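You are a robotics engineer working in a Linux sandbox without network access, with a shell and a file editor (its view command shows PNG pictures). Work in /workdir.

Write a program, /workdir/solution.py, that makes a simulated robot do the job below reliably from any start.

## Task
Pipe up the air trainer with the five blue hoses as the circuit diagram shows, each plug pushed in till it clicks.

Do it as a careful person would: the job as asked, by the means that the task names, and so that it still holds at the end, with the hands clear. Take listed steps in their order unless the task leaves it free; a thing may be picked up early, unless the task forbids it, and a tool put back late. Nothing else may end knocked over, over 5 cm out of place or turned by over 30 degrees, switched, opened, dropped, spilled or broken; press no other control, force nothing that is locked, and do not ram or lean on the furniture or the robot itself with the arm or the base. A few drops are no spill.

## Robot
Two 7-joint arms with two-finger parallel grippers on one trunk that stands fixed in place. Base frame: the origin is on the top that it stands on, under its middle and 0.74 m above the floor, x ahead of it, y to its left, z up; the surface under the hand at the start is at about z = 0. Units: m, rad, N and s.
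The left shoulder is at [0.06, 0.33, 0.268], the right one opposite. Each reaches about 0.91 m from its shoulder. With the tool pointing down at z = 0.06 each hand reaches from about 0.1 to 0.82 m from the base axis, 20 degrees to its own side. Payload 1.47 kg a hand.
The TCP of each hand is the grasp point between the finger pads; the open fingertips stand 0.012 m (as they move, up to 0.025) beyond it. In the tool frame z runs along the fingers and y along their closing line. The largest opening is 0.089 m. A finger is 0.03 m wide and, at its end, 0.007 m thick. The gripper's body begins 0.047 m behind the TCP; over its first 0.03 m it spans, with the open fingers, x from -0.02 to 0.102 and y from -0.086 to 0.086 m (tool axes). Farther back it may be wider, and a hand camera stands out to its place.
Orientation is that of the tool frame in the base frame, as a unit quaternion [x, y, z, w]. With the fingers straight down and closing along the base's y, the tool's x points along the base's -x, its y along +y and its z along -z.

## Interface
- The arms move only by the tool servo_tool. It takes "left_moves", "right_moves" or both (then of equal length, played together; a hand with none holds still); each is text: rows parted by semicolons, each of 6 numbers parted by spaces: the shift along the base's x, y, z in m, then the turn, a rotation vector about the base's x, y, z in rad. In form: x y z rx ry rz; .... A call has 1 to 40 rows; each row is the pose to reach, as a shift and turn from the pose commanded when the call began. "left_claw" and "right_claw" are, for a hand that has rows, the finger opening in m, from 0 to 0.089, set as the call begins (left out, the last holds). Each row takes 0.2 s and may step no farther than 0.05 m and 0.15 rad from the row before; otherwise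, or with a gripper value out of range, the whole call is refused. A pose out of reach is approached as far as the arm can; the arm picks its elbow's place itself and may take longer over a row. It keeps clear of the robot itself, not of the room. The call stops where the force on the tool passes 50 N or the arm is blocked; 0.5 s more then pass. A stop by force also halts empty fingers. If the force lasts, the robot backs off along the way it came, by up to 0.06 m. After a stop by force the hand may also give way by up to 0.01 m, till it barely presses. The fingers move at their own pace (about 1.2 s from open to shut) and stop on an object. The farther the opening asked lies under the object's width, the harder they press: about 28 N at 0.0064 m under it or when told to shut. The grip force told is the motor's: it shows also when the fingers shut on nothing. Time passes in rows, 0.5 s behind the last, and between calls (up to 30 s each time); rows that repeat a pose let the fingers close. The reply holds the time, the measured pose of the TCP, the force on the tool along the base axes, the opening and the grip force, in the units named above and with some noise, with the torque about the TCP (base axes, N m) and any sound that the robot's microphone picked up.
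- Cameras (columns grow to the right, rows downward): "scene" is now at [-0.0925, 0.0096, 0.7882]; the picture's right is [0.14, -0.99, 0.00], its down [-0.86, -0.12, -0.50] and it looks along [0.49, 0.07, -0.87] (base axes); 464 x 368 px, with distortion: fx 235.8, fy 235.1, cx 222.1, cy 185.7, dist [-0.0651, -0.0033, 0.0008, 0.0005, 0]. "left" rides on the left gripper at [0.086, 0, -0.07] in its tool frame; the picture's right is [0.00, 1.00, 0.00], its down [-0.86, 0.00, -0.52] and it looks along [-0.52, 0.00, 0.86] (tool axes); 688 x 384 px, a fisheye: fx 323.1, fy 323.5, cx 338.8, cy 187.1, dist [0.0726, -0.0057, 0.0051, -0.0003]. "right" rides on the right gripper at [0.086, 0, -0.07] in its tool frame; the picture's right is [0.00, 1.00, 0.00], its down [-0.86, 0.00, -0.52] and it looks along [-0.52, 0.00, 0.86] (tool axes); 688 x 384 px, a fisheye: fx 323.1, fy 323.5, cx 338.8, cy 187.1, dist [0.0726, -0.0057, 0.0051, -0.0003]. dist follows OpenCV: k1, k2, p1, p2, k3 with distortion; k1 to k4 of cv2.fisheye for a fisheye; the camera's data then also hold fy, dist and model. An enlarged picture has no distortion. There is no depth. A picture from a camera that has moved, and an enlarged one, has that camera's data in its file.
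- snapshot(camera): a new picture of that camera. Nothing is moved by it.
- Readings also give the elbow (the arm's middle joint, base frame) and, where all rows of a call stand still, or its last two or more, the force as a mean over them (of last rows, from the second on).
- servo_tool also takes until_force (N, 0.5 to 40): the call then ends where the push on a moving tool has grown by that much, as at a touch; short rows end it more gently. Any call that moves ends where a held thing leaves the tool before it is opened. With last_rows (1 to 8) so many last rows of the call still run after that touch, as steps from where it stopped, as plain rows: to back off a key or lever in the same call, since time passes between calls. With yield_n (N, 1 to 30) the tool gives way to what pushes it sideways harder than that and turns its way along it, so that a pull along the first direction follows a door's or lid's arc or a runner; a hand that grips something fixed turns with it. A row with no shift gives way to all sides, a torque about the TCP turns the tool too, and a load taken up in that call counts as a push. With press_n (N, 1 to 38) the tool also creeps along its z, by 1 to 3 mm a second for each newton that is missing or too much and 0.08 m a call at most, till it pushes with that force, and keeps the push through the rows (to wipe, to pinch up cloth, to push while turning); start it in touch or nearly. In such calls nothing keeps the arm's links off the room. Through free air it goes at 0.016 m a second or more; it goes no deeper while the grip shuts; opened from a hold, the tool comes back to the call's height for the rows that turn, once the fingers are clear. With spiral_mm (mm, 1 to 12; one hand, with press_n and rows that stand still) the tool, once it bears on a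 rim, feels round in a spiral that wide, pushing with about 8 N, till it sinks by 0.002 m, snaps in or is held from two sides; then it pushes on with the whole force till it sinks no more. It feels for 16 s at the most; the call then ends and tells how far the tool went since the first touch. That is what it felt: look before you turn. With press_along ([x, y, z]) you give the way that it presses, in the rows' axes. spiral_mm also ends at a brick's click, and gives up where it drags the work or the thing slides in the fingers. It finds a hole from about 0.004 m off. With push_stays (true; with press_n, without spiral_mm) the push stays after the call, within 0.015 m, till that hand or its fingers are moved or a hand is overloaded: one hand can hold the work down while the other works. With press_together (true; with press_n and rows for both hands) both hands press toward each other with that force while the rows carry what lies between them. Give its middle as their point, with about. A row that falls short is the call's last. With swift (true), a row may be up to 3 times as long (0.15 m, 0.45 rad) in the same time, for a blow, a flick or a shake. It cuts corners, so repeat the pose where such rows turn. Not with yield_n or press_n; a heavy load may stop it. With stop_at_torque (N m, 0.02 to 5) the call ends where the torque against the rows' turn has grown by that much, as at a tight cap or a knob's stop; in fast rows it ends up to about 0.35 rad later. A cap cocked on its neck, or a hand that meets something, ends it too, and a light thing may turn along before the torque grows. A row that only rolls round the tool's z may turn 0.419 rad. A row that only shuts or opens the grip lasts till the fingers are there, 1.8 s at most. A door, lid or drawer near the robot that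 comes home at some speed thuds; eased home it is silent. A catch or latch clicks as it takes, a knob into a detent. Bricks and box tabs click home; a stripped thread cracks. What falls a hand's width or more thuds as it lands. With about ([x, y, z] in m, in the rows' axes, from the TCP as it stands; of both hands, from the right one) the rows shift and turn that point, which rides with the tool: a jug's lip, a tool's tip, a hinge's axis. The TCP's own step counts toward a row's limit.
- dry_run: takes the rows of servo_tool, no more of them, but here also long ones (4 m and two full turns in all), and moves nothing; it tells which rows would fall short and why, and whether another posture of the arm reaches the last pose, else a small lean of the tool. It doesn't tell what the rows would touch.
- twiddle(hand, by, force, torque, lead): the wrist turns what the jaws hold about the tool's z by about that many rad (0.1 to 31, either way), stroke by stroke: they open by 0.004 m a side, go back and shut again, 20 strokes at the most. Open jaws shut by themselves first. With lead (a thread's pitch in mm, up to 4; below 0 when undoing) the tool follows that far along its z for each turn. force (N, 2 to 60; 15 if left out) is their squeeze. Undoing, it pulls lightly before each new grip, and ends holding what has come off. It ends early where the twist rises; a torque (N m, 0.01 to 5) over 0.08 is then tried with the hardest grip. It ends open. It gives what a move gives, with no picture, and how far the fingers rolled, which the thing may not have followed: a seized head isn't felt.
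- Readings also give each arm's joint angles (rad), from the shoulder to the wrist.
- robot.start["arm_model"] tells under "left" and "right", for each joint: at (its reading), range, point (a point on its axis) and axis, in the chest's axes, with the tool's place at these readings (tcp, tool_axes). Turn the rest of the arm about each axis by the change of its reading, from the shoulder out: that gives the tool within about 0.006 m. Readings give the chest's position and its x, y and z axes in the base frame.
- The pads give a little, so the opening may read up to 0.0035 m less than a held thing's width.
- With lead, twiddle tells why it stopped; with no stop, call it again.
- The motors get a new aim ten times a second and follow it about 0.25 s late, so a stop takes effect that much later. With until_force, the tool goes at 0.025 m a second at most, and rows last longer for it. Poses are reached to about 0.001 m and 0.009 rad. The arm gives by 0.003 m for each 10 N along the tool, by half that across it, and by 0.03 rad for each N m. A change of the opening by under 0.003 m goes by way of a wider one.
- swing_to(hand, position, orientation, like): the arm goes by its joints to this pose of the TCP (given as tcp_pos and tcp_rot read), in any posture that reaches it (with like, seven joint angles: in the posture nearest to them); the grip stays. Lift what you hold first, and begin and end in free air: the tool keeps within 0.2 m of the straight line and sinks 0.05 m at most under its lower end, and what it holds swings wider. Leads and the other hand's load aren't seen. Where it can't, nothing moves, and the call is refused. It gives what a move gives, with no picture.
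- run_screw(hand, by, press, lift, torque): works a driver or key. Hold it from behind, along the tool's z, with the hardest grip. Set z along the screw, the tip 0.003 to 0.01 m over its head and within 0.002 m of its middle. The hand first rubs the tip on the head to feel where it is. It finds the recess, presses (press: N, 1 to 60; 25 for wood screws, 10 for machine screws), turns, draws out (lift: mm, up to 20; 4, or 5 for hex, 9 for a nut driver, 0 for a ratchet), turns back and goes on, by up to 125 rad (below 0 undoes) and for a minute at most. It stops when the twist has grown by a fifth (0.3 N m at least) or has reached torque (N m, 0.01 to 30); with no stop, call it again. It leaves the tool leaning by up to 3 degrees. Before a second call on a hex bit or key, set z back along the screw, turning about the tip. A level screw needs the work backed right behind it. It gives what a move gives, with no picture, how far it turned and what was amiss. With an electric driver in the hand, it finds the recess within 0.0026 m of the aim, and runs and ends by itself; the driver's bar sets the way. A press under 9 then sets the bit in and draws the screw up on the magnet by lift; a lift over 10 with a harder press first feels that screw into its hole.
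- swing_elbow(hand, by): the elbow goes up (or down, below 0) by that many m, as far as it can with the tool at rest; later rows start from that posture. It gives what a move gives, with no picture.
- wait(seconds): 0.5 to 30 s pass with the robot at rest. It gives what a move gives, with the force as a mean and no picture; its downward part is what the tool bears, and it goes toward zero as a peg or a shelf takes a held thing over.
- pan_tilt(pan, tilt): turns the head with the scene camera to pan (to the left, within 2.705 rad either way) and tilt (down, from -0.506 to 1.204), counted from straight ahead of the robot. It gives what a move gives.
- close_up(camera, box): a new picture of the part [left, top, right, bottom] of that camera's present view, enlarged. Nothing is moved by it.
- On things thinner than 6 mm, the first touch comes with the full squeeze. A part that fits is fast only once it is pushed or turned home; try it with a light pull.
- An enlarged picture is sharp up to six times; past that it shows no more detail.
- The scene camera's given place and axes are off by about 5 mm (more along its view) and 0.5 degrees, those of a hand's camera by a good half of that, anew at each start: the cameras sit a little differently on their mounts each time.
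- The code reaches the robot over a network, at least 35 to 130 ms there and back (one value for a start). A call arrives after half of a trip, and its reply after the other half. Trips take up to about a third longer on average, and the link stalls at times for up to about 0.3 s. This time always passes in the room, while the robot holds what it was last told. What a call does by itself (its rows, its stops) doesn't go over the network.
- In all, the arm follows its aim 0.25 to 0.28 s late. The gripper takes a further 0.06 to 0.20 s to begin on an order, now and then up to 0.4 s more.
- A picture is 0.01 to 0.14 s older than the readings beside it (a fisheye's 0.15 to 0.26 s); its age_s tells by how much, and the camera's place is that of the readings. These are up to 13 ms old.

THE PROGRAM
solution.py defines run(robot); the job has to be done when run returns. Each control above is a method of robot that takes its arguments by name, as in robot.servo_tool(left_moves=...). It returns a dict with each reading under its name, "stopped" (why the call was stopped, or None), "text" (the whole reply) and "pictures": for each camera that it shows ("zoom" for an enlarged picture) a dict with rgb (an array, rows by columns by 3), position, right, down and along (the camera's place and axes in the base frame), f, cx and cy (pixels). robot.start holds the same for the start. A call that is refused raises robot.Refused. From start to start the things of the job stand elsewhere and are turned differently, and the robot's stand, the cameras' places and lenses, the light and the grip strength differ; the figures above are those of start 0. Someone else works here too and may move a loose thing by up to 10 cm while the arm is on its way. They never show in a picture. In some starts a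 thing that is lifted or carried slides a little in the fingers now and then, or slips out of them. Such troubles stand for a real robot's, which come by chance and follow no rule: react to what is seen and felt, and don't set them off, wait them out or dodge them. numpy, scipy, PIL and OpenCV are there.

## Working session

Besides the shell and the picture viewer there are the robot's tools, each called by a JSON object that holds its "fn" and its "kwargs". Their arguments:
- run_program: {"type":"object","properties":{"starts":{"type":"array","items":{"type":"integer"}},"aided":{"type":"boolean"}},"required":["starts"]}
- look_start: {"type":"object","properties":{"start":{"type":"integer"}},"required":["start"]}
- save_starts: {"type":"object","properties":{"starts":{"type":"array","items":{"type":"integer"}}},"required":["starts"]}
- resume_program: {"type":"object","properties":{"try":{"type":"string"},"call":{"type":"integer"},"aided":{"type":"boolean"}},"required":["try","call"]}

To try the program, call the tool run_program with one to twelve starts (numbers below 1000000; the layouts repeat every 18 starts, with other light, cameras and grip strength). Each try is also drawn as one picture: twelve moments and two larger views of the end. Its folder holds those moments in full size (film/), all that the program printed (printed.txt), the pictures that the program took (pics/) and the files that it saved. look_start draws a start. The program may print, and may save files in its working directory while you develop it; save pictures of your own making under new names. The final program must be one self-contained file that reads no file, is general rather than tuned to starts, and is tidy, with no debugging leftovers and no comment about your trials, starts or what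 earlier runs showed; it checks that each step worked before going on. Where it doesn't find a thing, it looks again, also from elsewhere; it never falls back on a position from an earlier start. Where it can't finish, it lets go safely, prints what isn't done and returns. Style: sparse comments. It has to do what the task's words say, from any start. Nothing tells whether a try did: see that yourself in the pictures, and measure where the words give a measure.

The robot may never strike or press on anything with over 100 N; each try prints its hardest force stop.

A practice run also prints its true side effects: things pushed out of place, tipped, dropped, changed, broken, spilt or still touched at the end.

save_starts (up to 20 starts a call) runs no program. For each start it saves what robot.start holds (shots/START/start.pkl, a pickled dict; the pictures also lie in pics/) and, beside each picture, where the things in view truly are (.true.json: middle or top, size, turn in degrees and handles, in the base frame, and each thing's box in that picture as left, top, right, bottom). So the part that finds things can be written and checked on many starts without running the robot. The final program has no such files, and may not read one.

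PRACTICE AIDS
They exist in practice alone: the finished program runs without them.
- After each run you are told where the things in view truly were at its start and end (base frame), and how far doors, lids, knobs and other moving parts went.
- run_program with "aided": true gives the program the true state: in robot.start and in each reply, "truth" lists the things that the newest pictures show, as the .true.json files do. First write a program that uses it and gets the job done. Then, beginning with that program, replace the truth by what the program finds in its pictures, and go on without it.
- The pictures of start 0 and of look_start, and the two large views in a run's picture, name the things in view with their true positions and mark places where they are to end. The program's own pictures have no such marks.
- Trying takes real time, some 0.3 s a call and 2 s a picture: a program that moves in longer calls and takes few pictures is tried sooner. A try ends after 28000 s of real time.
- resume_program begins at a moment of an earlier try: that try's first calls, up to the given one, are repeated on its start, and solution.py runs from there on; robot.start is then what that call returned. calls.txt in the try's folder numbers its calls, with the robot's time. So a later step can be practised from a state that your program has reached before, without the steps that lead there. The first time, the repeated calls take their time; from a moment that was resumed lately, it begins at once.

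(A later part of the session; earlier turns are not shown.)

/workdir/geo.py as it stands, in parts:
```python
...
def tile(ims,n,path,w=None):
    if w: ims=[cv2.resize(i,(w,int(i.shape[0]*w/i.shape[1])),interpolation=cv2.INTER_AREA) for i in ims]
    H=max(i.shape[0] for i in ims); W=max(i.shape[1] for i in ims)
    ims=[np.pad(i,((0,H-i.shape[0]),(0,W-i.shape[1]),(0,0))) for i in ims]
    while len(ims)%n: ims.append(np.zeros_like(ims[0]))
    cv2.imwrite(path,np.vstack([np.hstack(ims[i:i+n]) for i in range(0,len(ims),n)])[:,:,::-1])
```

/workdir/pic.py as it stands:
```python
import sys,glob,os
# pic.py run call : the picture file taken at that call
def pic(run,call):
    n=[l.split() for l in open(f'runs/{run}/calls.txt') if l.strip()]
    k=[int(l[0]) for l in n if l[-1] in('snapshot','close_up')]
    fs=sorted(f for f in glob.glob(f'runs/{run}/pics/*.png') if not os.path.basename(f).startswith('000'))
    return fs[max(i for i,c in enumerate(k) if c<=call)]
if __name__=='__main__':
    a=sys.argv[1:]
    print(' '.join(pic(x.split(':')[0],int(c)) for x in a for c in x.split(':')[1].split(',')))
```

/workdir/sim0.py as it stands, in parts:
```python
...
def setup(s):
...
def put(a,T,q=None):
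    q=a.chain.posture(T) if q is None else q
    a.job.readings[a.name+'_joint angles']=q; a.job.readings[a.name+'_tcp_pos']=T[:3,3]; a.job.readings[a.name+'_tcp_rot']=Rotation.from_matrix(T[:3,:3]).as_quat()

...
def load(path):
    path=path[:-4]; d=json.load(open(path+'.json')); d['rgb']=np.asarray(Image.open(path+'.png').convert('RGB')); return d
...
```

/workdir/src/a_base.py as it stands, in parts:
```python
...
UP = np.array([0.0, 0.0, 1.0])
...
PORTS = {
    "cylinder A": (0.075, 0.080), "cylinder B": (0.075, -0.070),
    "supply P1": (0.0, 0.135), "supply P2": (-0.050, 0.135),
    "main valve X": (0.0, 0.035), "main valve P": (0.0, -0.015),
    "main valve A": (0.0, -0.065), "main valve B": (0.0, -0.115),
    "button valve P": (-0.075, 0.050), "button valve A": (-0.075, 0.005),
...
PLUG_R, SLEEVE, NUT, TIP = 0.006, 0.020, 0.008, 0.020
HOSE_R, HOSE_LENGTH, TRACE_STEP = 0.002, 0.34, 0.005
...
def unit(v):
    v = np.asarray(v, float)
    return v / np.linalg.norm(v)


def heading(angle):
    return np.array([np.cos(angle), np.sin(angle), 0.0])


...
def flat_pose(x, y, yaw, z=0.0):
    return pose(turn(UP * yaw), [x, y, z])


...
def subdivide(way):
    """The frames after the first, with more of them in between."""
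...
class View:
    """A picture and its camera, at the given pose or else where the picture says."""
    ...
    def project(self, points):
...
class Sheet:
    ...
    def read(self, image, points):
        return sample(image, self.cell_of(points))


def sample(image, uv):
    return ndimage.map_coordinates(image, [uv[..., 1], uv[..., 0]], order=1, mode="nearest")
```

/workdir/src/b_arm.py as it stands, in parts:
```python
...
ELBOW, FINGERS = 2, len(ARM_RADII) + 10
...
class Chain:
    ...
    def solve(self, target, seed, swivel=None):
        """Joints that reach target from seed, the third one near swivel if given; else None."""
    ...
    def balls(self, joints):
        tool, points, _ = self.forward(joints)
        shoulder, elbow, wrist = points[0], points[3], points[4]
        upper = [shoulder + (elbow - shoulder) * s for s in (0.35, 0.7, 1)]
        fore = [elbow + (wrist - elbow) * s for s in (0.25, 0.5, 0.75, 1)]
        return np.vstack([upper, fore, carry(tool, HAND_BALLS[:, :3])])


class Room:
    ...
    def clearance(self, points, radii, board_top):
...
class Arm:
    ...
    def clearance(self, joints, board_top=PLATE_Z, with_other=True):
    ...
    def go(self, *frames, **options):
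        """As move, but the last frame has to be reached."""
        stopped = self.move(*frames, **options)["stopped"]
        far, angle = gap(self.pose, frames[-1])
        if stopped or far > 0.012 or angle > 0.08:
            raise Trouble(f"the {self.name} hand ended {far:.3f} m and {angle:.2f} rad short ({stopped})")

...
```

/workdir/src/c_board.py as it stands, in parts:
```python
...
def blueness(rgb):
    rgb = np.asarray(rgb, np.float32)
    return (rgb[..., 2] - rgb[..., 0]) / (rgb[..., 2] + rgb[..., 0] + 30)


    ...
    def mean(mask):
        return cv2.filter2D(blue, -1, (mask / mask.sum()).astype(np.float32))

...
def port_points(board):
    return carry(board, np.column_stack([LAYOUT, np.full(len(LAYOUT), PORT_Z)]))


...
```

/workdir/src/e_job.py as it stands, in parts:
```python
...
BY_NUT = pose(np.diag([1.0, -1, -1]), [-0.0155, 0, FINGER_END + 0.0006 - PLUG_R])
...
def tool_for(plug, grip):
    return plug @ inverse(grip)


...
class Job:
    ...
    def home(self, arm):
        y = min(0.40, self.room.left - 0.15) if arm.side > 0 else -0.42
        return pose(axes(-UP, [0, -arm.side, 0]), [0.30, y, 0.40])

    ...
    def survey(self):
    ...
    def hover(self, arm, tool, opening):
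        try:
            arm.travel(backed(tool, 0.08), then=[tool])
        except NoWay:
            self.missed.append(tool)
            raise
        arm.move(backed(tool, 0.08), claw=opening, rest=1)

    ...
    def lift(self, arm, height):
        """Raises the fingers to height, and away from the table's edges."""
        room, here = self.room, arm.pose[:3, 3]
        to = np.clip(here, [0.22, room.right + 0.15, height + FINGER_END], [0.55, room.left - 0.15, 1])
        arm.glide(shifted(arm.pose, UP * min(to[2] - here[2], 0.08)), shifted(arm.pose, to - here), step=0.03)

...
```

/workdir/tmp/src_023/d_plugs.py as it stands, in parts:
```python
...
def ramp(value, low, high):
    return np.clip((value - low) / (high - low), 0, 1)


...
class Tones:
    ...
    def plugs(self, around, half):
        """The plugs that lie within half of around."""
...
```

```bash
cd /workdir; sed 's|^Arm.swing=.*|import traceback\nSW=open(f"tmp/sw_{sys.argv[1]}.txt","w")\ndef _sw(self,t,q):\n    print(self.name,"/".join(x.name for x in traceback.extract_stack()[1:-1]),*np.round(q,2),round(self.clearance(q),3),round(self.job.room.left-self.chain.balls(q)[ELBOW,1],3),file=SW,flush=True); put(self,t,q); return True\nArm.swing=_sw|' t9.py > t9b.py; (timeout 550 python3 t9b.py 0 18 > tmp/o1.txt 2>&1 &  timeout 550 python3 t9b.py 18 36 > tmp/o2.txt 2>&1; wait); cat tmp/sw_0.txt tmp/sw_18.txt | python3 -c "
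import sys,collections,numpy as np
D=collections.defaultdict(list)
for l in sys.stdin:
    w=l.split(); D[w[0],w[1]].append(list(map(float,w[2:])))
for k,v in sorted(D.items()):
    v=np.array(v); print(k,len(v),'q2',np.percentile(v[:,1],[0,5,50]).round(2),'q4',np.percentile(v[:,3],[50,95,100]).round(2),'wall',np.percentile(v[:,8],[0,5]).round(2))
"
```

```text
('left', 'first_end/hand_over/meet/travel/follow') 180 q2 [-0.67 -0.47 -0.12] q4 [1.48 1.75 1.77] wall [0.15 0.19]
('left', 'first_end/hand_over/park/travel/follow') 72 q2 [-0.75 -0.75 -0.72] q4 [2.15 2.17 2.17] wall [0.16 0.17]
('left', 'first_end/lift/glide') 6 q2 [-0.81 -0.81 -0.8 ] q4 [2.03 2.03 2.03] wall [0.31 0.31]
('left', 'first_end/travel/follow') 108 q2 [-0.61 -0.5  -0.29] q4 [1.52 1.68 1.77] wall [0.15 0.17]
('left', 'second_end/fle/face/travel/follow') 110 q2 [-1.69 -1.31 -0.86] q4 [2.81 2.95 3.01] wall [0.16 0.16]
('left', 'second_end/hand_over/meet/travel/follow') 180 q2 [-0.93 -0.74 -0.2 ] q4 [2.32 2.73 2.79] wall [0.16 0.19]
('left', 'second_end/hand_over/park/travel/follow') 112 q2 [-0.75 -0.75 -0.72] q4 [2.15 2.17 2.17] wall [0.16 0.17]
('left', 'second_end/pick/travel/follow') 109 q2 [-0.71 -0.58 -0.1 ] q4 [2.54 2.95 2.97] wall [0.16 0.17]
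('left', 'second_end/travel/follow') 72 q2 [-0.31 -0.13  0.16] q4 [1.86 2.18 2.38] wall [0.2  0.24]
('right', 'first_end/hand_over/meet/travel/follow') 180 q2 [-0.47 -0.47 -0.44] q4 [1.7  1.75 1.77] wall [0.8 0.8]
('right', 'first_end/hand_over/park/travel/follow') 108 q2 [-0.7 -0.7 -0.7] q4 [2.14 2.14 2.14] wall [0.76 0.77]
('right', 'first_end/travel/follow') 72 q2 [-0.61 -0.52 -0.28] q4 [1.48 1.69 1.75] wall [0.8  0.81]
('right', 'second_end/fle/face/travel/follow') 72 q2 [-1.17 -1.12 -0.86] q4 [2.86 2.99 3.01] wall [0.75 0.77]
('right', 'second_end/hand_over/meet/travel/follow') 181 q2 [-0.8  -0.67 -0.23] q4 [2.34 2.68 2.8 ] wall [0.75 0.83]
('right', 'second_end/hand_over/park/travel/follow') 72 q2 [-0.7 -0.7 -0.7] q4 [2.14 2.14 2.14] wall [0.76 0.77]
('right', 'second_end/pick/travel/follow') 72 q2 [-0.55 -0.49 -0.18] q4 [2.64 2.89 2.92] wall [0.78 0.83]
('right', 'second_end/travel/follow') 108 q2 [-0.58 -0.45 -0.1 ] q4 [2.17 2.49 2.57] wall [0.81 0.83]
```

```bash
cd /workdir; cat > t12.py <<'EOF'
exec(open('sim0.py').read())
np.set_printoptions(precision=3,suppress=True,linewidth=200)
def dbg(*a): print(*a)
job,th=setup(4)
s=pickle.load(open('runs/027_start4/survey.pkl','rb')); job.room.near,job.room.far,job.room.right,job.room.left=s['table']; job.room.board=s['board']; job.room.card=s['card']
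arm=job.arms['left']
for a in job.arms.values(): put(a,job.home(a))
def mv(self,*frames,claw=None,**o):
    if frames:
        q=self.joints
        for f in subdivide([self.pose,*frames]):
            q=self.chain.solve(f,q); print('   move',f[:3,3],q,round(self.clearance(q),3),self.chain.balls(q)[ELBOW])
        put(self,frames[-1],q)
    return {'stopped':None,'text':'snap'}
Arm.move=mv
def sw(self,t,q):
    print('swing',t[:3,3],q,self.chain.balls(q)[ELBOW],[round(self.clearance(x),3) for x in np.linspace(self.joints,q,8)]); put(self,t,q); return True
Arm.swing=sw
tool=tool_for(flat_pose(0.3079,0.4191,np.radians(-177.5),PLUG_R),BY_NUT)
job.hover(arm,tool,0.024); arm.go(tool); job.lift(arm,HOSE_LENGTH+0.04)
EOF
python3 t12.py
```

```text
swing [0.296 0.378 0.305] [-0.208 -0.838  0.004  2.491  0.003  1.488  2.98 ] [-0.119  0.292  0.503] [np.float64(0.059), np.float64(0.063), np.float64(0.067), np.float64(0.072), np.float64(0.034), np.float64(0.023), np.float64(0.051), np.float64(0.052)]
swing [0.292 0.418 0.105] [-0.364 -0.611  0.     2.963  0.     0.79   2.822] [-0.057  0.285  0.538] [np.float64(0.052), np.float64(0.044), np.float64(0.036), np.float64(0.029), np.float64(0.023), np.float64(0.018), np.float64(0.014), np.float64(0.012)]
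   move [0.292 0.418 0.105] [-0.364 -0.611  0.     2.963  0.     0.79   2.822] 0.012 [-0.057  0.285  0.538]
   move [0.292 0.418 0.065] [-0.364 -0.454  0.     3.009  0.     0.587  2.822] 0.012 [-0.016  0.301  0.554]
   move [0.292 0.418 0.025] [-0.364 -0.248  0.     3.028  0.     0.362  2.822] 0.012 [0.04  0.322 0.565]
   move [0.292 0.418 0.065] [-0.364 -0.454  0.     3.009  0.     0.587  2.822] 0.012 [-0.016  0.301  0.554]
   move [0.292 0.418 0.105] [-0.364 -0.611  0.     2.963  0.     0.79   2.822] 0.012 [-0.057  0.285  0.538]
   move [0.292 0.407 0.148] [-0.341 -0.743  0.022  2.898  0.018  0.986  2.851] 0.023 [-0.09   0.275  0.519]
   move [0.292 0.395 0.191] [-0.322 -0.823  0.043  2.811  0.034  1.153  2.879] 0.035 [-0.109  0.271  0.506]
   move [0.292 0.384 0.233] [-0.306 -0.863  0.062  2.706  0.049  1.297  2.906] 0.046 [-0.119  0.27   0.498]
   move [0.292 0.372 0.276] [-0.296 -0.872  0.08   2.588  0.062  1.425  2.932] 0.058 [-0.121  0.27   0.496]
   move [0.292 0.361 0.319] [-0.288 -0.859  0.097  2.458  0.073  1.541  2.958] 0.069 [-0.119  0.272  0.499]
   move [0.292 0.349 0.362] [-0.284 -0.829  0.113  2.316  0.083  1.65   2.984] 0.081 [-0.112  0.274  0.504]
   move [0.292 0.338 0.404] [-0.327 -0.787  0.152  2.163  0.109  1.759  2.984] 0.092 [-0.099  0.267  0.511]
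swing [0.292 0.338 0.404] [ 0.223 -0.784 -0.134  2.163 -0.096  1.757 -2.984] [-0.104  0.374  0.512] [np.float64(0.092), np.float64(0.071), np.float64(0.051), np.float64(0.07), np.float64(0.055), np.float64(0.039), np.float64(0.024), np.float64(0.009)]
```

```bash
cd /workdir; sed -n 33,44p runs/027_start12/log.txt | cut -c1-260; echo; sed -n 87,104p runs/027_start27/log.txt | cut -c1-260; echo; grep -h "held before" runs/02[47]*/log.txt | sed -E 's/.*before \[//; s/\]//' | awk '{print $1,$3,$4,$5}' > tmp/held.txt; python3 -c "
import numpy as np
v=np.loadtxt('tmp/held.txt'); print(len(v)); print(np.percentile(v,[0,2,10,50,90,98,100],axis=0).round(2))"
```

```text
#154 insert main valve X True [0.0003 0.0006 0.0093] [-4.3 3.8 9.3]
#160 loose end 1 0.2657 -0.129
#164 pick left [0.4446 0.2467] (([0.4427 0.2426], 62.1566, False))
#167 picked 0.0102 0.0012 [0.7609 -0.0484 -1.]
#175 held before [1.9795 0. 0.6801] 15.3874 1.5169 true rel. fit: ([-0.4965 -0.0393 -0.0193], 44, 44.7419)
#177     servo_tool 345.4 stopped in row 2 (right hand): the force on the tool changed by as muc ()
#177 TROUBLE the right hand ended 0.010 m and 0.02 rad short (stopped in row 2 (right hand): the force on the tool changed by as much as was asked (hand on the oth
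#192 loose end 1 0.2406 0.3059
#196 pick left [0.4049 0.2348] (([0.404 0.2351], 92.3356, False))
#199 picked 0.0115 0.0005 [-0.6131 -0.0094 -0.2]
#207 held before [0.1494 -0. -0.8803] 0.4268 1.8092 true rel. fit: ([-0.5639 0.067 0.7152], 61, 59.7547)
#213 taken 0.0114 [-0.5785 -0.018 1.0287]

#369 loose end 1 0.256 0.0129
#373 pick right [0.3302 -0.2493] (([0.3281 -0.2481], -69.8676, False))
#375     servo_tool 765.4 stopped in row 2 (right hand): the force on the tool changed by as muc ()
#376 picked 0.012 0.0014 [-0.3308 -1.2722 -0.4]
#384 held before [1.7583 0. -0.8803] 14.9606 1.4732 true rel. fit: ([0.68 0.1494 1.4911], 50, 45.4389)
#386     servo_tool 782.9 stopped in row 2 (left hand): the force on the tool changed by as much ()
#386 TROUBLE the left hand ended 0.007 m and 0.02 rad short (stopped in row 2 (left hand): the force on the tool changed by as much as was asked (hand on the other
#401 loose end 1 0.243 0.1466
#405 pick right [0.3115 -0.243] (([0.31 -0.2394], -61.6389, False))
#408 picked 0.0104 0.0006 [-0.3206 -0.5454 -0.2]
#416 held before [3.6923 0. 1.7986] 15.9155 1.379 true rel. fit: ([-0.1492 0.4259 -0.1395], 44, 44.1764)
#418     servo_tool 844.3 stopped in row 2 (left hand): the force on the tool changed by as much ()
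#418 TROUBLE the left hand ended 0.008 m and 0.02 rad short (stopped in row 2 (left hand): the force on the tool changed by as much as was asked (hand on the other
#433 loose end 1 0.2401 0.3156
#437 pick right [0.3077 -0.2412] (([0.3082 -0.2429], -49.0031, False))
#440 picked 0.0119 0.0014 [1.4189 0.0985 -0.2]
#448 held before [-1.5179 0. -1.1538] 1.4202 1.7625 true rel. fit: ([-0.7632 0.3798 -0.0315], 60, 58.6669)
#454 taken 0.012 [-0.6612 -0.6038 0.2256]

206
[[ -3.51  -5.3  -12.12   1.  ]
 [ -2.21  -2.07  -3.26   1.48]
 [ -1.34  -1.35  -0.89   1.6 ]
 [ -0.13  -0.44   0.11   1.75]
 [  1.36   0.2    3.57   1.9 ]
 [  1.98   0.7   11.2    1.96]
 [  3.69   1.8   15.92   1.99]]
```

```bash
cd /workdir; sed -n 86,102p runs/027_start4/log.txt | cut -c1-230; for r in 14:296 15:196 17:316 19:141 26:195 4:110; do s=${r%:*}; echo "== $s"; grep -B4 -A2 SNAG runs/027_start$s/log.txt | cut -c1-170; done; cat mont.py
```

```text
#388 picked 0.0106 0.0005 [-0.357 0.0067 -0.]
#389 approach right main valve A -1.1 0.28 0. 0.07
#396 held before [-1.6513 -0. -5.2955] -12.1203 1.0039 true rel. fit: ([2.2619 0.168 0.7097], 106, 72.4221)
#402 taken 0.0117 [0.2249 0.1136 0.4138]
#415     servo_tool 840.5 stopped in row 9 (right hand): the force on the tool changed by as muc ()
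#415 pushed main valve A [0.0015 0.0006 0.0098]
#416     servo_tool 849. stopped in row 4 (right hand): it sank and bears again, or is held fro ()
#416 insert main valve A False [0.0057 0.0092 -0.001] [0.5 1.4 1.2]
#417 TROUBLE the plug did not click into main valve A
#419 lane [0.41 -0.4478 0.] 210. 0.09
#424     servo_tool 875.9 stopped in row 8 (right hand): the force on the tool changed by as muc ()
#431 scan right 136 (([0.1489 -0.6043], -170, 70, 0), ([0.4421 -0.4524], 22, 70, 0))
#435 scan left 150 (([0.2551 0.3747], -147, 69, 0), ([0.2734 0.3437], -155, 69, 0))
#435 pinch left [0.4184 0.4298 0.0248] [0. 0. -1.] 0.15 0.1767
#440 picked 0.0037 0.0016 [-0.0029 -0.9438 -0.4]
#442 lane [0.35 0.2122 0.] 90. 0.09
#453 scan left 146 (([0.4422 0.2466], -63, 70, 0), ([0.3257 0.206], -85, 70, 1))
== 14
#293 pushed main valve P [0.0014 0. 0.0083]
#294     servo_tool 561.9 stopped in row 5 (right hand): the force on the tool changed by as muc ()
#294 insert main valve P True [0.0014 -0. 0.0083] [2.9 0.6 0.3]
#296     servo_tool 566.7 stopped in row 3 (right hand): the force on the tool changed by as muc ()
#296 SNAG 0 [0.3105 -0.1565 0.1636] [0.5 0.3 0.] [0. -0.03 0.]
#329 views 2 6
#332 scan right 0 ()
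== 15
#193 pushed button valve A [0.0009 0.0011 0.0108]
#194     servo_tool 365. stopped in row 5 (right hand): the force on the tool changed by as muc ()
#194 insert button valve A True [0.0015 0.0009 0.0107] [0.8 -0.5 0.3]
#196     servo_tool 369.1 stopped in row 3 (right hand): the force on the tool changed by as muc ()
#196 SNAG 0 [0.1955 -0.0159 0.1504] [-0.1 0.2 -1.3] [0.03 -0.04 0.]
#229 views 1 6
#232 scan left 317 (([0.3566 0.4758], 178, 69, 0), ([0.358 0.5122], 178, 69, 0), ([0.2849 0.4278], 163, 69, 0), ([0.2953 0.4625], 162, 69, 0))
== 17
#313 pushed main valve P [0.0003 0.0004 0.0074]
#314     servo_tool 617.6 stopped in row 5 (right hand): the force on the tool changed by as muc ()
#314 insert main valve P True [0.0003 0.0004 0.0074] [-0.6 0. 1.]
#316     servo_tool 622.5 stopped in row 3 (right hand): the force on the tool changed by as muc ()
#316 SNAG 0 [0.1981 -0.0586 0.1693] [-0.3 0.8 0.5] [-0.01 0.02 0.06]
#350 views 2 6
#353 scan right 0 ()
== 19
#138 pushed button valve P [-0.0003 0.0006 0.0203]
#139     servo_tool 285.3 stopped in row 4 (right hand): it sank and bears again, or is held fro (heard: snap)
#139 insert button valve P True [-0. 0.0001 0.0094] [-0.1 -0.3 0.2]
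#141     servo_tool 290.2 stopped in row 3 (right hand): the force on the tool changed by as muc ()
#141 SNAG 0 [0.1701 0.0804 0.1636] [0.9 0.3 -0.6] [-0.04 0. -0.01]
#153 scan left 292 (([0.2544 0.5553], 165, 52, 1), ([0.3219 0.4607], -177, 69, 0), ([0.2456 0.5205], 164, 82, 0), ([0.3236 0.4246], -178, 69, 0))
#157 scan right 262 (([0.223 -0.5262], -46, 10, 1), ([0.1345 -0.5323], 163, 55, 0), ([0.1462 -0.498], 163, 82, 0), ([0.2253 -0.4841], 148, 69, 0))
== 26
#192 pushed button valve A [-0.0006 0.0004 0.0071]
#193     servo_tool 374.4 stopped in row 5 (right hand): the force on the tool changed by as muc ()
#193 insert button valve A True [-0.0006 0.0004 0.0071] [1. -0.3 0.6]
#195     servo_tool 377.6 stopped in row 2 (right hand): the force on the tool changed by as muc ()
#195 SNAG 0 [0.1444 0.0304 0.1219] [0.2 0.7 -1.5] [0.03 -0.03 -0.04]
#207 scan left 306 (([0.2928 0.5116], 170, 69, 1), ([0.2995 0.5474], 170, 69, 0), ([0.1488 0.5216], -153, 69, 0), ([0.1662 0.4899], -153, 69, 0))
#211 scan right 129 (([0.1306 -0.4402], -178, 70, 0), ([0.1308 -0.4766], -178, 70, 0))
== 4
#107 pushed button valve P [0.001 0.0015 0.0198]
#108     servo_tool 200.9 stopped in row 4 (right hand): it sank and bears again, or is held fro (heard: snap)
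#108 insert button valve P True [0.0009 0.0001 0.0081] [-0.3 -0.7 0.7]
#110     servo_tool 203.8 stopped in row 2 (right hand): the force on the tool changed by as muc ()
#110 SNAG 0 [0.2089 -0.0448 0.1117] [0.3 0.6 -0.4] [0. -0.02 0.]
#126 scan left 320 (([0.3051 0.4569], -177, 69, 0), ([0.2635 0.3786], -160, 70, 0), ([0.2748 0.3453], -162, 70, 0), ([0.3088 0.4199], -179, 69, 0))
#130 scan right 278 (([0.5357 -0.3946], 74, 70, 0), ([0.2273 -0.5876], -159, 69, 0), ([0.5007 -0.3858], 74, 70, 0), ([0.2127 -0.5546], -159, 69, 0))
import sys,cv2,numpy as np
# mont.py cols width files...
cols,w=int(sys.argv[1]),int(sys.argv[2])
ims=[]
for f in sys.argv[3:]:
    im=cv2.imread(f); im=cv2.resize(im,(w,int(im.shape[0]*w/im.shape[1])),interpolation=cv2.INTER_AREA)
    cv2.putText(im,'/'.join(f.split('/')[1::2]),(4,14),0,0.45,(0,255,255)); ims.append(im)
rows=[]
for i in range(0,len(ims),cols):
    r=ims[i:i+cols]; h=max(x.shape[0] for x in r)
    r=[np.pad(x,((0,h-x.shape[0]),(0,0),(0,0))) for x in r]+[np.zeros((h,w,3),np.uint8)]*(cols-len(r))
    rows.append(np.hstack(r))
cv2.imwrite('tmp/a.png',np.vstack(rows))
```

```bash
cd /workdir; for r in 14:296 15:196 17:316 19:141 26:195 4:110; do s=${r%:*}; n=${r#*:}; python3 - <<EOF
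import glob,re
fs=sorted(glob.glob('runs/027_start$s/pics/*.png'))
# pics are numbered by calls including refusals
calls=[l.split() for l in open('runs/027_start$s/calls.txt')]
print($s,$n,[ (c[0],c[3]) for c in calls[$n-1:$n+10]])
print([f.split('/')[-1] for f in fs if $n-5<int(f.split('/')[-1][:3])<$n+45])
EOF
done
```

```text
14 296 [('296', 'servo_tool'), ('297', 'wait'), ('298', 'snapshot'), ('299', 'snapshot'), ('300', 'close_up'), ('301', 'swing_to'), ('302', 'wait'), ('303', 'snapshot'), ('304', 'swing_to'), ('305', 'servo_tool'), ('306', 'servo_tool')]
['305_left.png', '309_zoom.png', '319_zoom.png', '321_zoom.png']
15 196 [('196', 'servo_tool'), ('197', 'wait'), ('198', 'snapshot'), ('199', 'snapshot'), ('200', 'close_up'), ('201', 'swing_to'), ('202', 'wait'), ('203', 'snapshot'), ('204', 'swing_to'), ('205', 'servo_tool'), ('206', 'servo_tool')]
['197_left.png', '201_zoom.png', '211_zoom.png', '213_zoom.png', '236_right.png', '237_scene.png', '238_zoom.png']
17 316 [('316', 'servo_tool'), ('317', 'wait'), ('318', 'snapshot'), ('319', 'snapshot'), ('320', 'close_up'), ('321', 'swing_to'), ('322', 'wait'), ('323', 'snapshot'), ('324', 'swing_to'), ('325', 'servo_tool'), ('326', 'servo_tool')]
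['329_left.png', '333_zoom.png', '342_zoom.png', '344_zoom.png']
19 141 [('141', 'servo_tool'), ('142', 'wait'), ('143', 'snapshot'), ('144', 'snapshot'), ('145', 'close_up'), ('146', 'servo_tool'), ('147', 'servo_tool'), ('148', 'servo_tool'), ('149', 'servo_tool'), ('150', 'swing_to'), ('151', 'swing_to')]
['138_left.png', '143_zoom.png', '153_zoom.png', '155_zoom.png', '175_right.png', '176_scene.png', '177_zoom.png']
26 195 [('195', 'servo_tool'), ('196', 'wait'), ('197', 'snapshot'), ('198', 'snapshot'), ('199', 'close_up'), ('200', 'servo_tool'), ('201', 'servo_tool'), ('202', 'servo_tool'), ('203', 'servo_tool'), ('204', 'swing_to'), ('205', 'swing_to')]
['194_left.png', '199_zoom.png', '208_zoom.png', '210_zoom.png', '233_right.png', '234_scene.png', '235_zoom.png']
4 110 [('110', 'servo_tool'), ('111', 'wait'), ('112', 'snapshot'), ('113', 'snapshot'), ('114', 'close_up'), ('115', 'swing_to'), ('116', 'wait'), ('117', 'snapshot'), ('118', 'swing_to'), ('119', 'servo_tool'), ('120', 'servo_tool')]
['114_zoom.png', '117_zoom.png', '139_right.png', '140_scene.png', '141_zoom.png', '144_left.png']
```

```bash
cd /workdir; for s in 14 15 17 4; do ls runs/027_start$s/pics/*.png | xargs -n1 basename | grep -B1 -A2 scene | tail -4 | xargs; done; F=""; for s in 14 15 17 4; do for f in $(ls runs/027_start$s/pics/*.png | grep -B1 -A2 scene | tail -4 | grep -v scene); do F="$F $f"; done; done; python3 mont.py 3 520 $F
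```

```text
343_right.png 344_scene.png 345_zoom.png 348_left.png
236_right.png 237_scene.png 238_zoom.png 241_left.png
366_right.png 367_scene.png 368_zoom.png 371_left.png
139_right.png 140_scene.png 141_zoom.png 144_left.png
```

View /workdir/tmp/a.png

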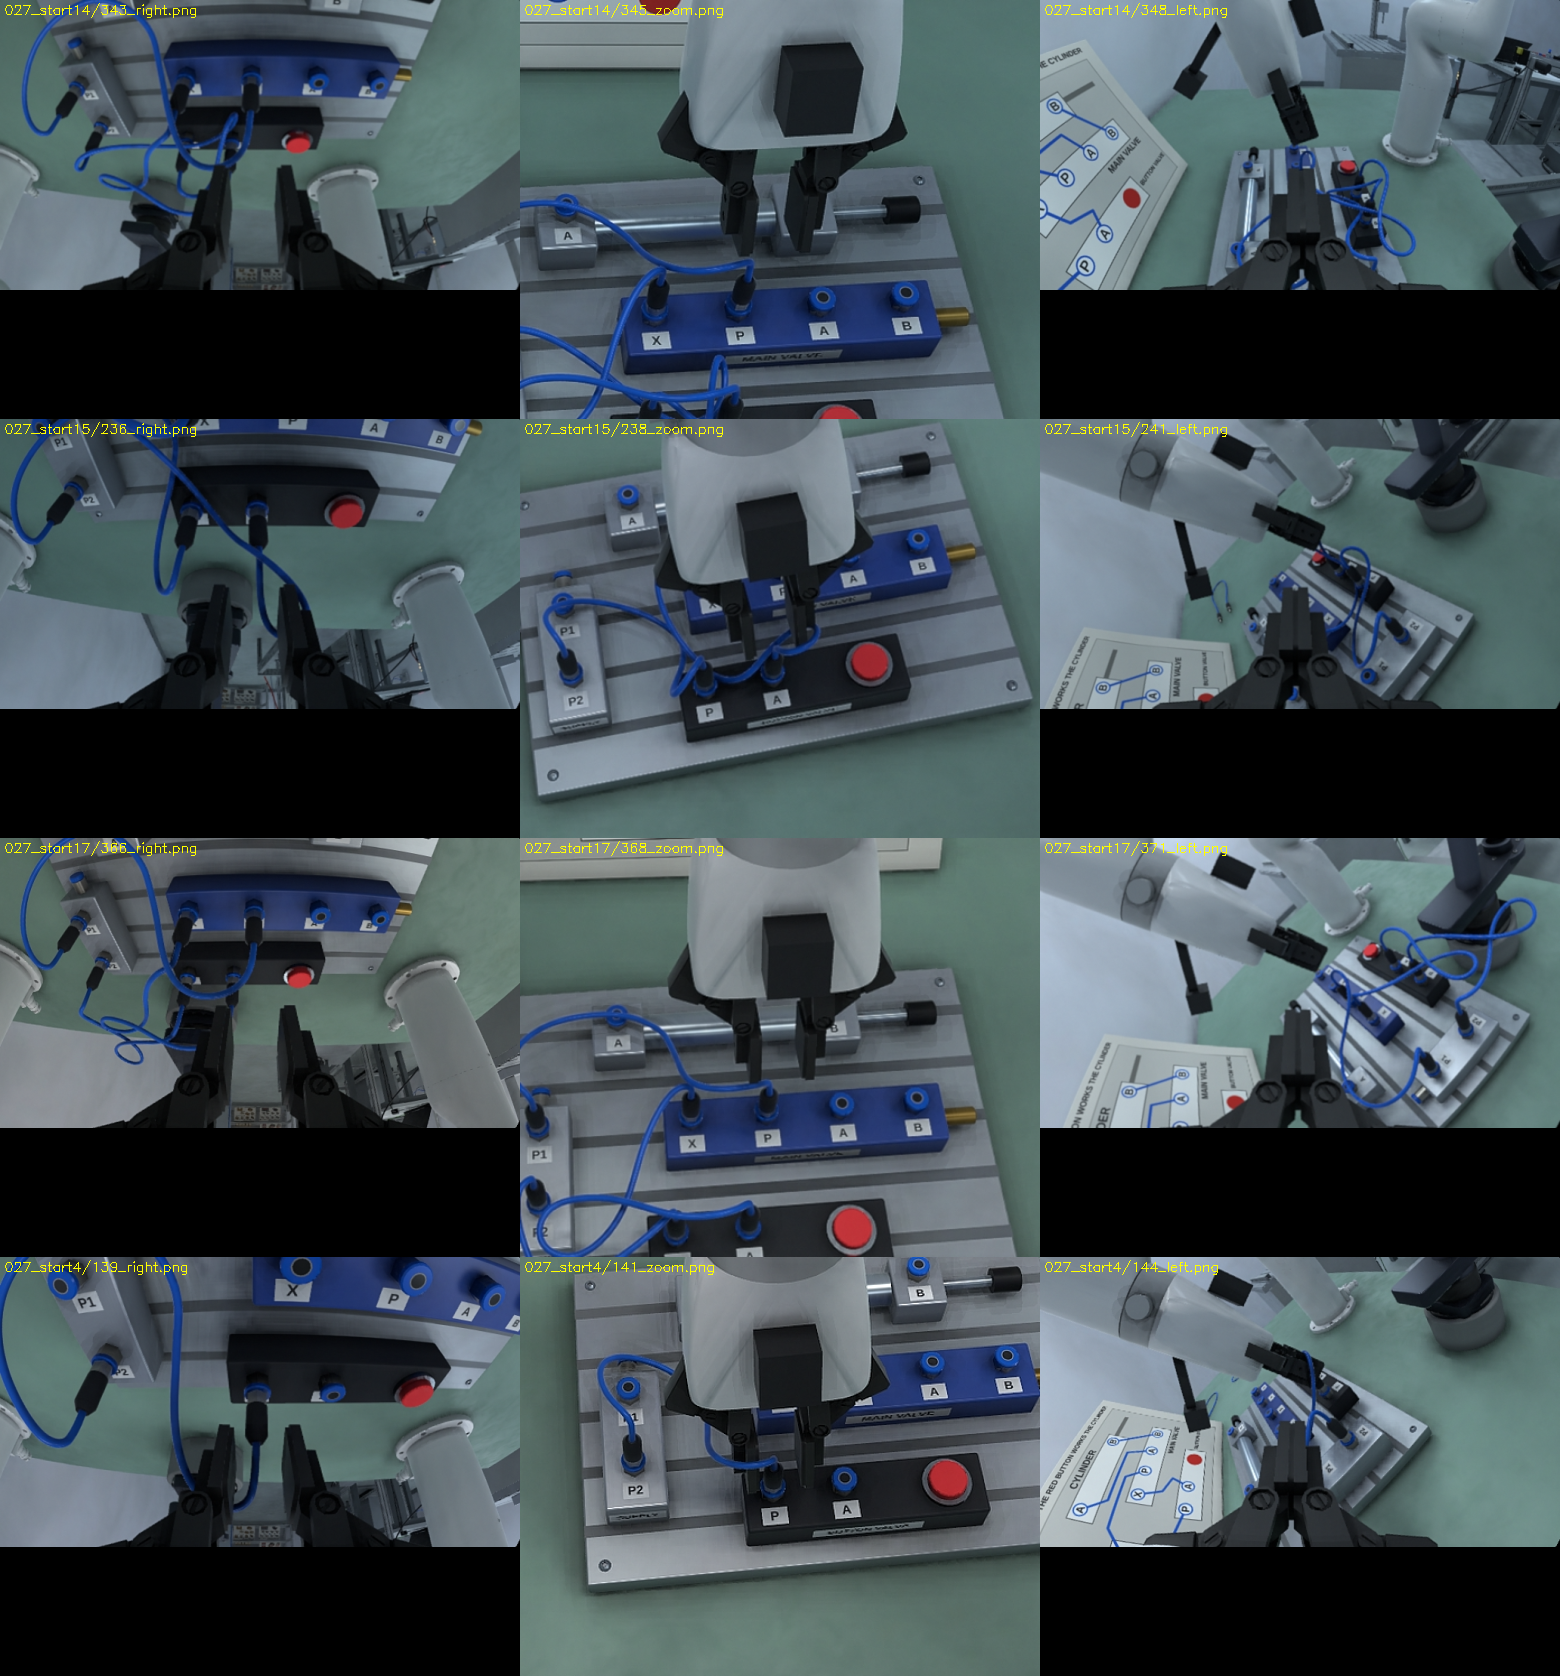

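```bash
cd /workdir; cat > t13.py <<'EOF'
import sys
exec(open('sim0.py').read())
d=pickle.load(open(sys.argv[1],'rb'))
print(d['anchor'],d['plugged'],[(t['name'],t['centre']) for t in d['truth'] if t['name']=='hose plug'])
ims=[p['rgb'] for p,_ in d['views']]
while len(ims)%2: ims.append(ims[0]*0)
Image.fromarray(np.vstack([np.hstack(ims[i:i+2]) for i in range(0,len(ims),2)])).save('tmp/a.png')
EOF
python3 t13.py runs/027_start4/views_drop.pkl; ls runs/027*/views_*.pkl | wc -l
```

```text
main valve A {'supply P1', 'button valve A', 'main valve X', 'button valve P', 'supply P2', 'main valve A', 'main valve P'} [('hose plug', [0.442, -0.452, 0.005]), ('hose plug', [0.148, -0.605, 0.006]), ('hose plug', [0.291, -0.153, 0.066]), ('hose plug', [0.318, -0.077, 0.025]), ('hose plug', [0.205, -0.045, 0.066]), ('hose plug', [0.221, 0.042, 0.066]), ('hose plug', [0.281, -0.053, 0.067]), ('hose plug', [0.209, -0.09, 0.066]), ('hose plug', [0.286, -0.103, 0.066]), ('hose plug', [0.271, 0.047, 0.066])]
22
```

View /workdir/tmp/a.png

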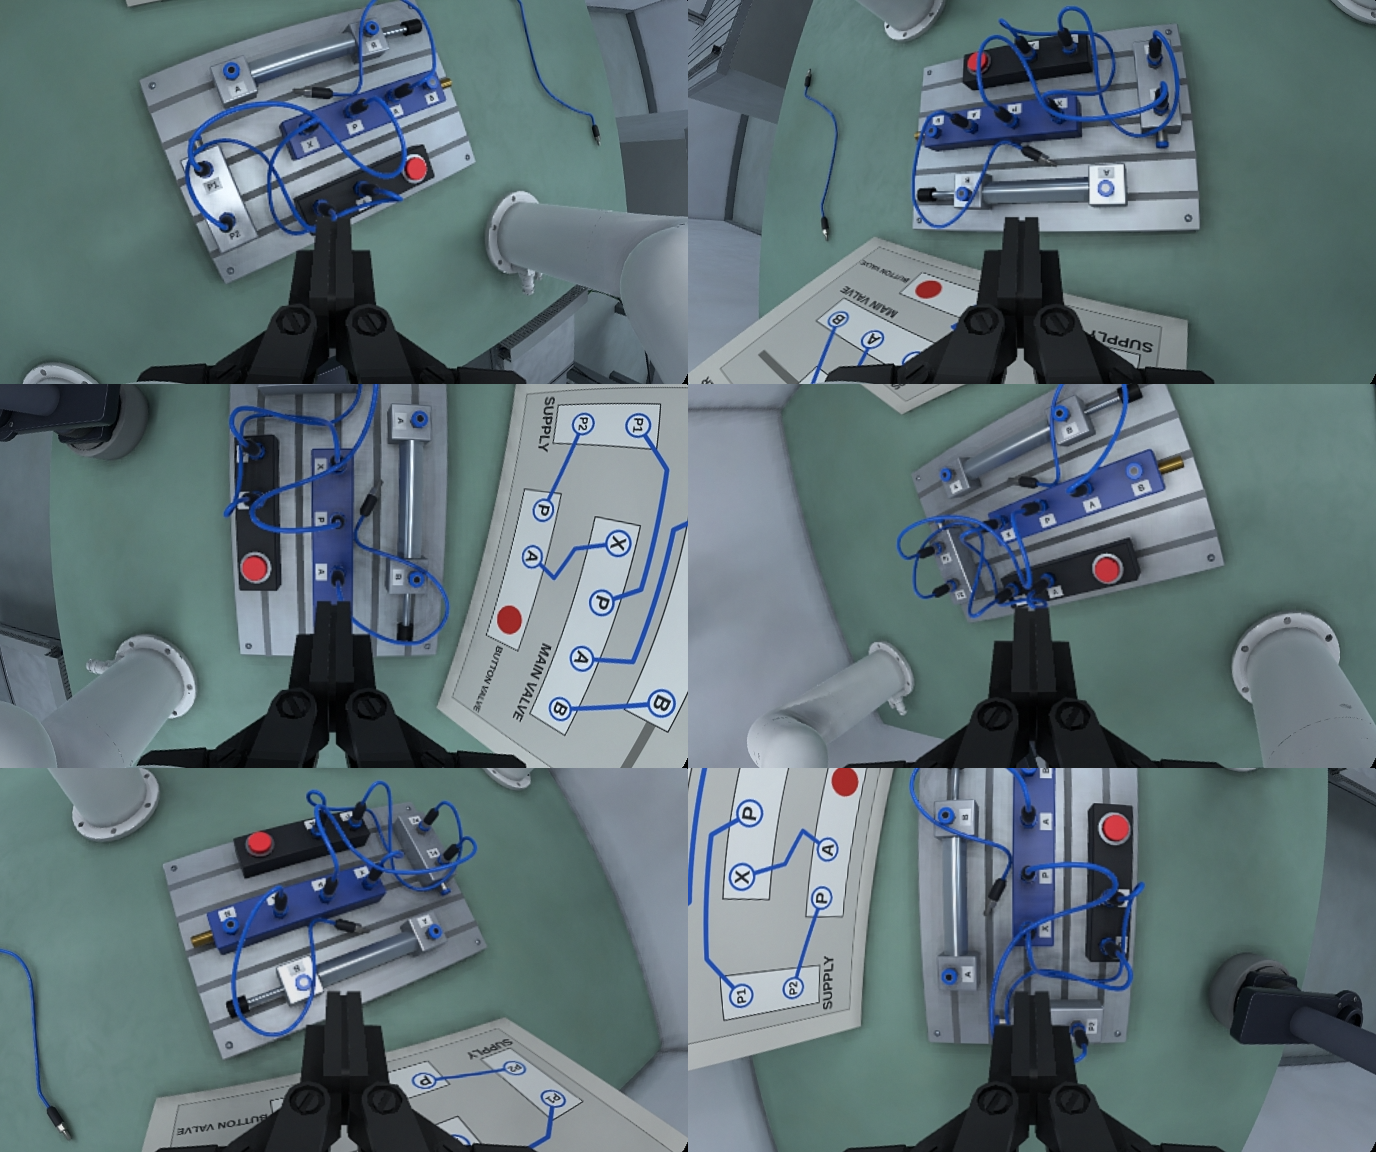

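```bash
cd /workdir; cat > tr3.py <<'EOF'
class Thicket:
    """Hoses in space, from several views of a hand's camera."""

    def __init__(self, views):
        self.views = views
        self.blue = [cv2.GaussianBlur(blueness(view.rgb), (0, 0), 0.7) for view in views]

    def evidence(self, points, ways):
        """How much the views agree that a tube runs through points along ways."""
        total, count = np.zeros(len(points)), np.zeros(len(points))
        for view, blue in zip(self.views, self.blue):
            across = np.cross(ways, view.eye - points)
            across *= 2.2 * HOSE_R / (np.linalg.norm(across, axis=-1, keepdims=True) + 1e-9)
            middle = view.project(points)
            aside = view.project(points + across) - middle
            core, one, other = sample(blue, np.array([middle, middle + aside, middle - aside]))
            seen = view.clear(middle)
            total += seen * ramp(core, 0.2, 0.45) * np.tanh(np.maximum(core - (one + other) / 2 + 0.03, 0) / 0.25)
            count += seen
        return (total + 0.3) / (count + 1)

    def trace(self, start, way, steps, width=400):
        """The likeliest courses of a tube that leaves start along way, best first, and their evidence."""
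        rings = [(0, 1), (0.12, 6), (0.28, 8), (0.55, 10)]
        bends = np.array([bend * heading(2 * np.pi * k / count)[:2] for bend, count in rings for k in range(count)])
        cost = 1.2 * (bends ** 2).sum(1)
        courses, ways, scores, proofs = np.array([[start]]), np.array([way]), np.zeros(1), np.zeros((1, 0))
        for _ in range(steps):
            first = np.cross(ways, [0.48, 0.6, 0.64])
            first /= np.linalg.norm(first, axis=1, keepdims=True)
            new = (ways[:, None] + bends @ np.stack([first, np.cross(ways, first)], 1)).reshape(-1, 3)
            new /= np.linalg.norm(new, axis=1, keepdims=True)
            parent = np.repeat(np.arange(len(ways)), len(bends))
            points = courses[parent, -1] + new * TRACE_STEP
            proof = self.evidence(points, new)
            score = scores[parent] + proof - np.tile(cost, len(ways))
            order = np.argsort(-score)
            cells = np.round(np.column_stack([points / 0.0015, new / 0.35]))[order] @ (101.0 ** np.arange(6))
            keep = order[np.sort(np.unique(cells, return_index=True)[1])[:width]]
            courses = np.concatenate([courses[parent[keep]], points[keep, None]], 1)
            proofs = np.column_stack([proofs[parent[keep]], proof[keep]])
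            ways, scores = new[keep], score[keep]
        return courses, proofs

def clear(self, uv):
    u, v = (uv - self.centre).T / self.focal[:, None]
    inside = np.all((uv >= 1) & (uv <= np.array(self.rgb.shape[1::-1]) - 2), -1)
    return inside & ((v < 0.07) | (np.abs(u) > 0.08 + 0.2 * (v - 0.07) + np.maximum(v - 0.3, 0) * 1.2))
View.clear = clear
EOF
cat > t14.py <<'EOF'
import sys
exec(open('sim0.py').read()); exec(open('tr3.py').read())
np.set_printoptions(precision=3,suppress=True,linewidth=200)
for f in sys.argv[1:]:
    d=pickle.load(open(f,'rb')); views=[View(*v) for v in d['views']]
    ports=dict(zip(PORTS,port_points(d['board'])))
    th=Thicket(views); plugs=np.array([t['centre'] for t in d['truth'] if t['name']=='hose plug'])
    ims=[v.rgb.copy() for v in views]; out=[]
    t0=time.time()
    for name in sorted(d['plugged']):
        other=[set(p)-{name} for p in d['wiring'] if name in p][0].pop()
        c,p=th.trace(ports[name]+UP*(NUT+SLEEVE),UP,68)
        end=c[0,-1]+unit(c[0,-1]-c[0,-3])*0.02
        if name==d['anchor']:
            loose=plugs[np.min(np.linalg.norm(plugs[:,None]-(port_points(d['board'])+UP*0.008),axis=2),1)>0.005]
            out.append(f"ANCHOR {name} {np.linalg.norm(loose-end,axis=1).min()*1000:.0f} ({p[0].mean():.2f}/{np.convolve(p[0],np.ones(4)/4,'valid').min():.2f})")
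        else: out.append(f"{np.linalg.norm(ports[other]+UP*0.008-end)*1000:.0f} ({p[0].mean():.2f}/{np.convolve(p[0],np.ones(4)/4,'valid').min():.2f})")
        if name==d['anchor'] or (name<other and 0):
            for im,v in zip(ims,views):
                for q in v.project(c[0]): cv2.circle(im,tuple(int(x) for x in np.round(q)),1,(255,255,0) if name==d['anchor'] else (255,0,0),-1)
    print(f.split('/')[1:],len(views),*out,round((time.time()-t0)/len(out),1),flush=True)
while len(ims)%2: ims.append(ims[0]*0)
Image.fromarray(np.vstack([np.hstack(ims[i:i+2]) for i in range(0,len(ims),2)])).save('tmp/a.png')
EOF
python3 t14.py runs/027_start*/views_drop.pkl
```

```text
['027_start11', 'views_drop.pkl'] 6 364 (0.43/0.28) 391 (0.46/0.30) 78 (0.78/0.46) ANCHOR cylinder B 412 (0.41/0.24) 5 (0.78/0.47) 3 (0.79/0.63) 84 (0.76/0.49) 8 (0.80/0.69) 381 (0.38/0.25) 3.7
['027_start12', 'views_drop.pkl'] 6 9 (0.80/0.71) 380 (0.48/0.30) 6 (0.80/0.69) ANCHOR supply P1 6 (0.78/0.64) 379 (0.40/0.30) 4.2
['027_start14', 'views_drop.pkl'] 6 16 (0.81/0.64) 3 (0.76/0.63) ANCHOR main valve A 9 (0.79/0.73) 7 (0.79/0.67) 4 (0.80/0.60) 18 (0.71/0.30) 90 (0.74/0.61) 3.4
['027_start15', 'views_drop.pkl'] 6 75 (0.77/0.50) 4 (0.79/0.63) 361 (0.46/0.30) ANCHOR supply P1 3 (0.80/0.63) 59 (0.77/0.50) 3.1
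['027_start17', 'views_drop.pkl'] 6 75 (0.82/0.71) 219 (0.68/0.39) ANCHOR main valve A 12 (0.77/0.62) 5 (0.80/0.69) 4 (0.81/0.63) 6 (0.79/0.66) 249 (0.67/0.39) 2.7
['027_start23', 'views_drop.pkl'] 6 323 (0.42/0.30) 373 (0.45/0.28) 82 (0.72/0.39) ANCHOR supply P1 8 (0.79/0.60) 284 (0.39/0.20) 2.5
['027_start26', 'views_drop.pkl'] 6 79 (0.79/0.50) 112 (0.78/0.44) ANCHOR main valve A 5 (0.78/0.67) 154 (0.74/0.40) 8 (0.80/0.70) 8 (0.77/0.54) 5 (0.76/0.41) 2.8
['027_start27', 'views_drop.pkl'] 5 16 (0.81/0.67) 179 (0.76/0.54) 7 (0.78/0.63) ANCHOR cylinder B 409 (0.43/0.30) 90 (0.77/0.55) 74 (0.75/0.52) 3 (0.81/0.72) 40 (0.56/0.42) 75 (0.76/0.63) 2.5
['027_start3', 'views_drop.pkl'] 6 339 (0.52/0.24) 222 (0.75/0.47) 3 (0.78/0.55) ANCHOR cylinder B 378 (0.42/0.20) 113 (0.79/0.64) 4 (0.76/0.54) 74 (0.78/0.59) 73 (0.79/0.63) 203 (0.68/0.32) 3.0
['027_start4', 'views_drop.pkl'] 6 341 (0.52/0.30) 6 (0.80/0.70) ANCHOR main valve A 3 (0.81/0.73) 4 (0.81/0.72) 78 (0.78/0.48) 5 (0.81/0.66) 89 (0.78/0.51) 3.2
['027_start6', 'views_drop.pkl'] 6 327 (0.52/0.30) 223 (0.68/0.34) 4 (0.78/0.55) ANCHOR cylinder B 417 (0.42/0.30) 3 (0.78/0.52) 95 (0.79/0.70) 96 (0.72/0.47) 3 (0.78/0.68) 203 (0.57/0.34) 3.2
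```

```bash
cd /workdir; python3 t14.py runs/027_start3/views_drop.pkl
```

```text
['027_start3', 'views_drop.pkl'] 6 339 (0.52/0.24) 222 (0.75/0.47) 3 (0.78/0.55) ANCHOR cylinder B 378 (0.42/0.20) 113 (0.79/0.64) 4 (0.76/0.54) 74 (0.78/0.59) 73 (0.79/0.63) 203 (0.68/0.32) 3.9
```

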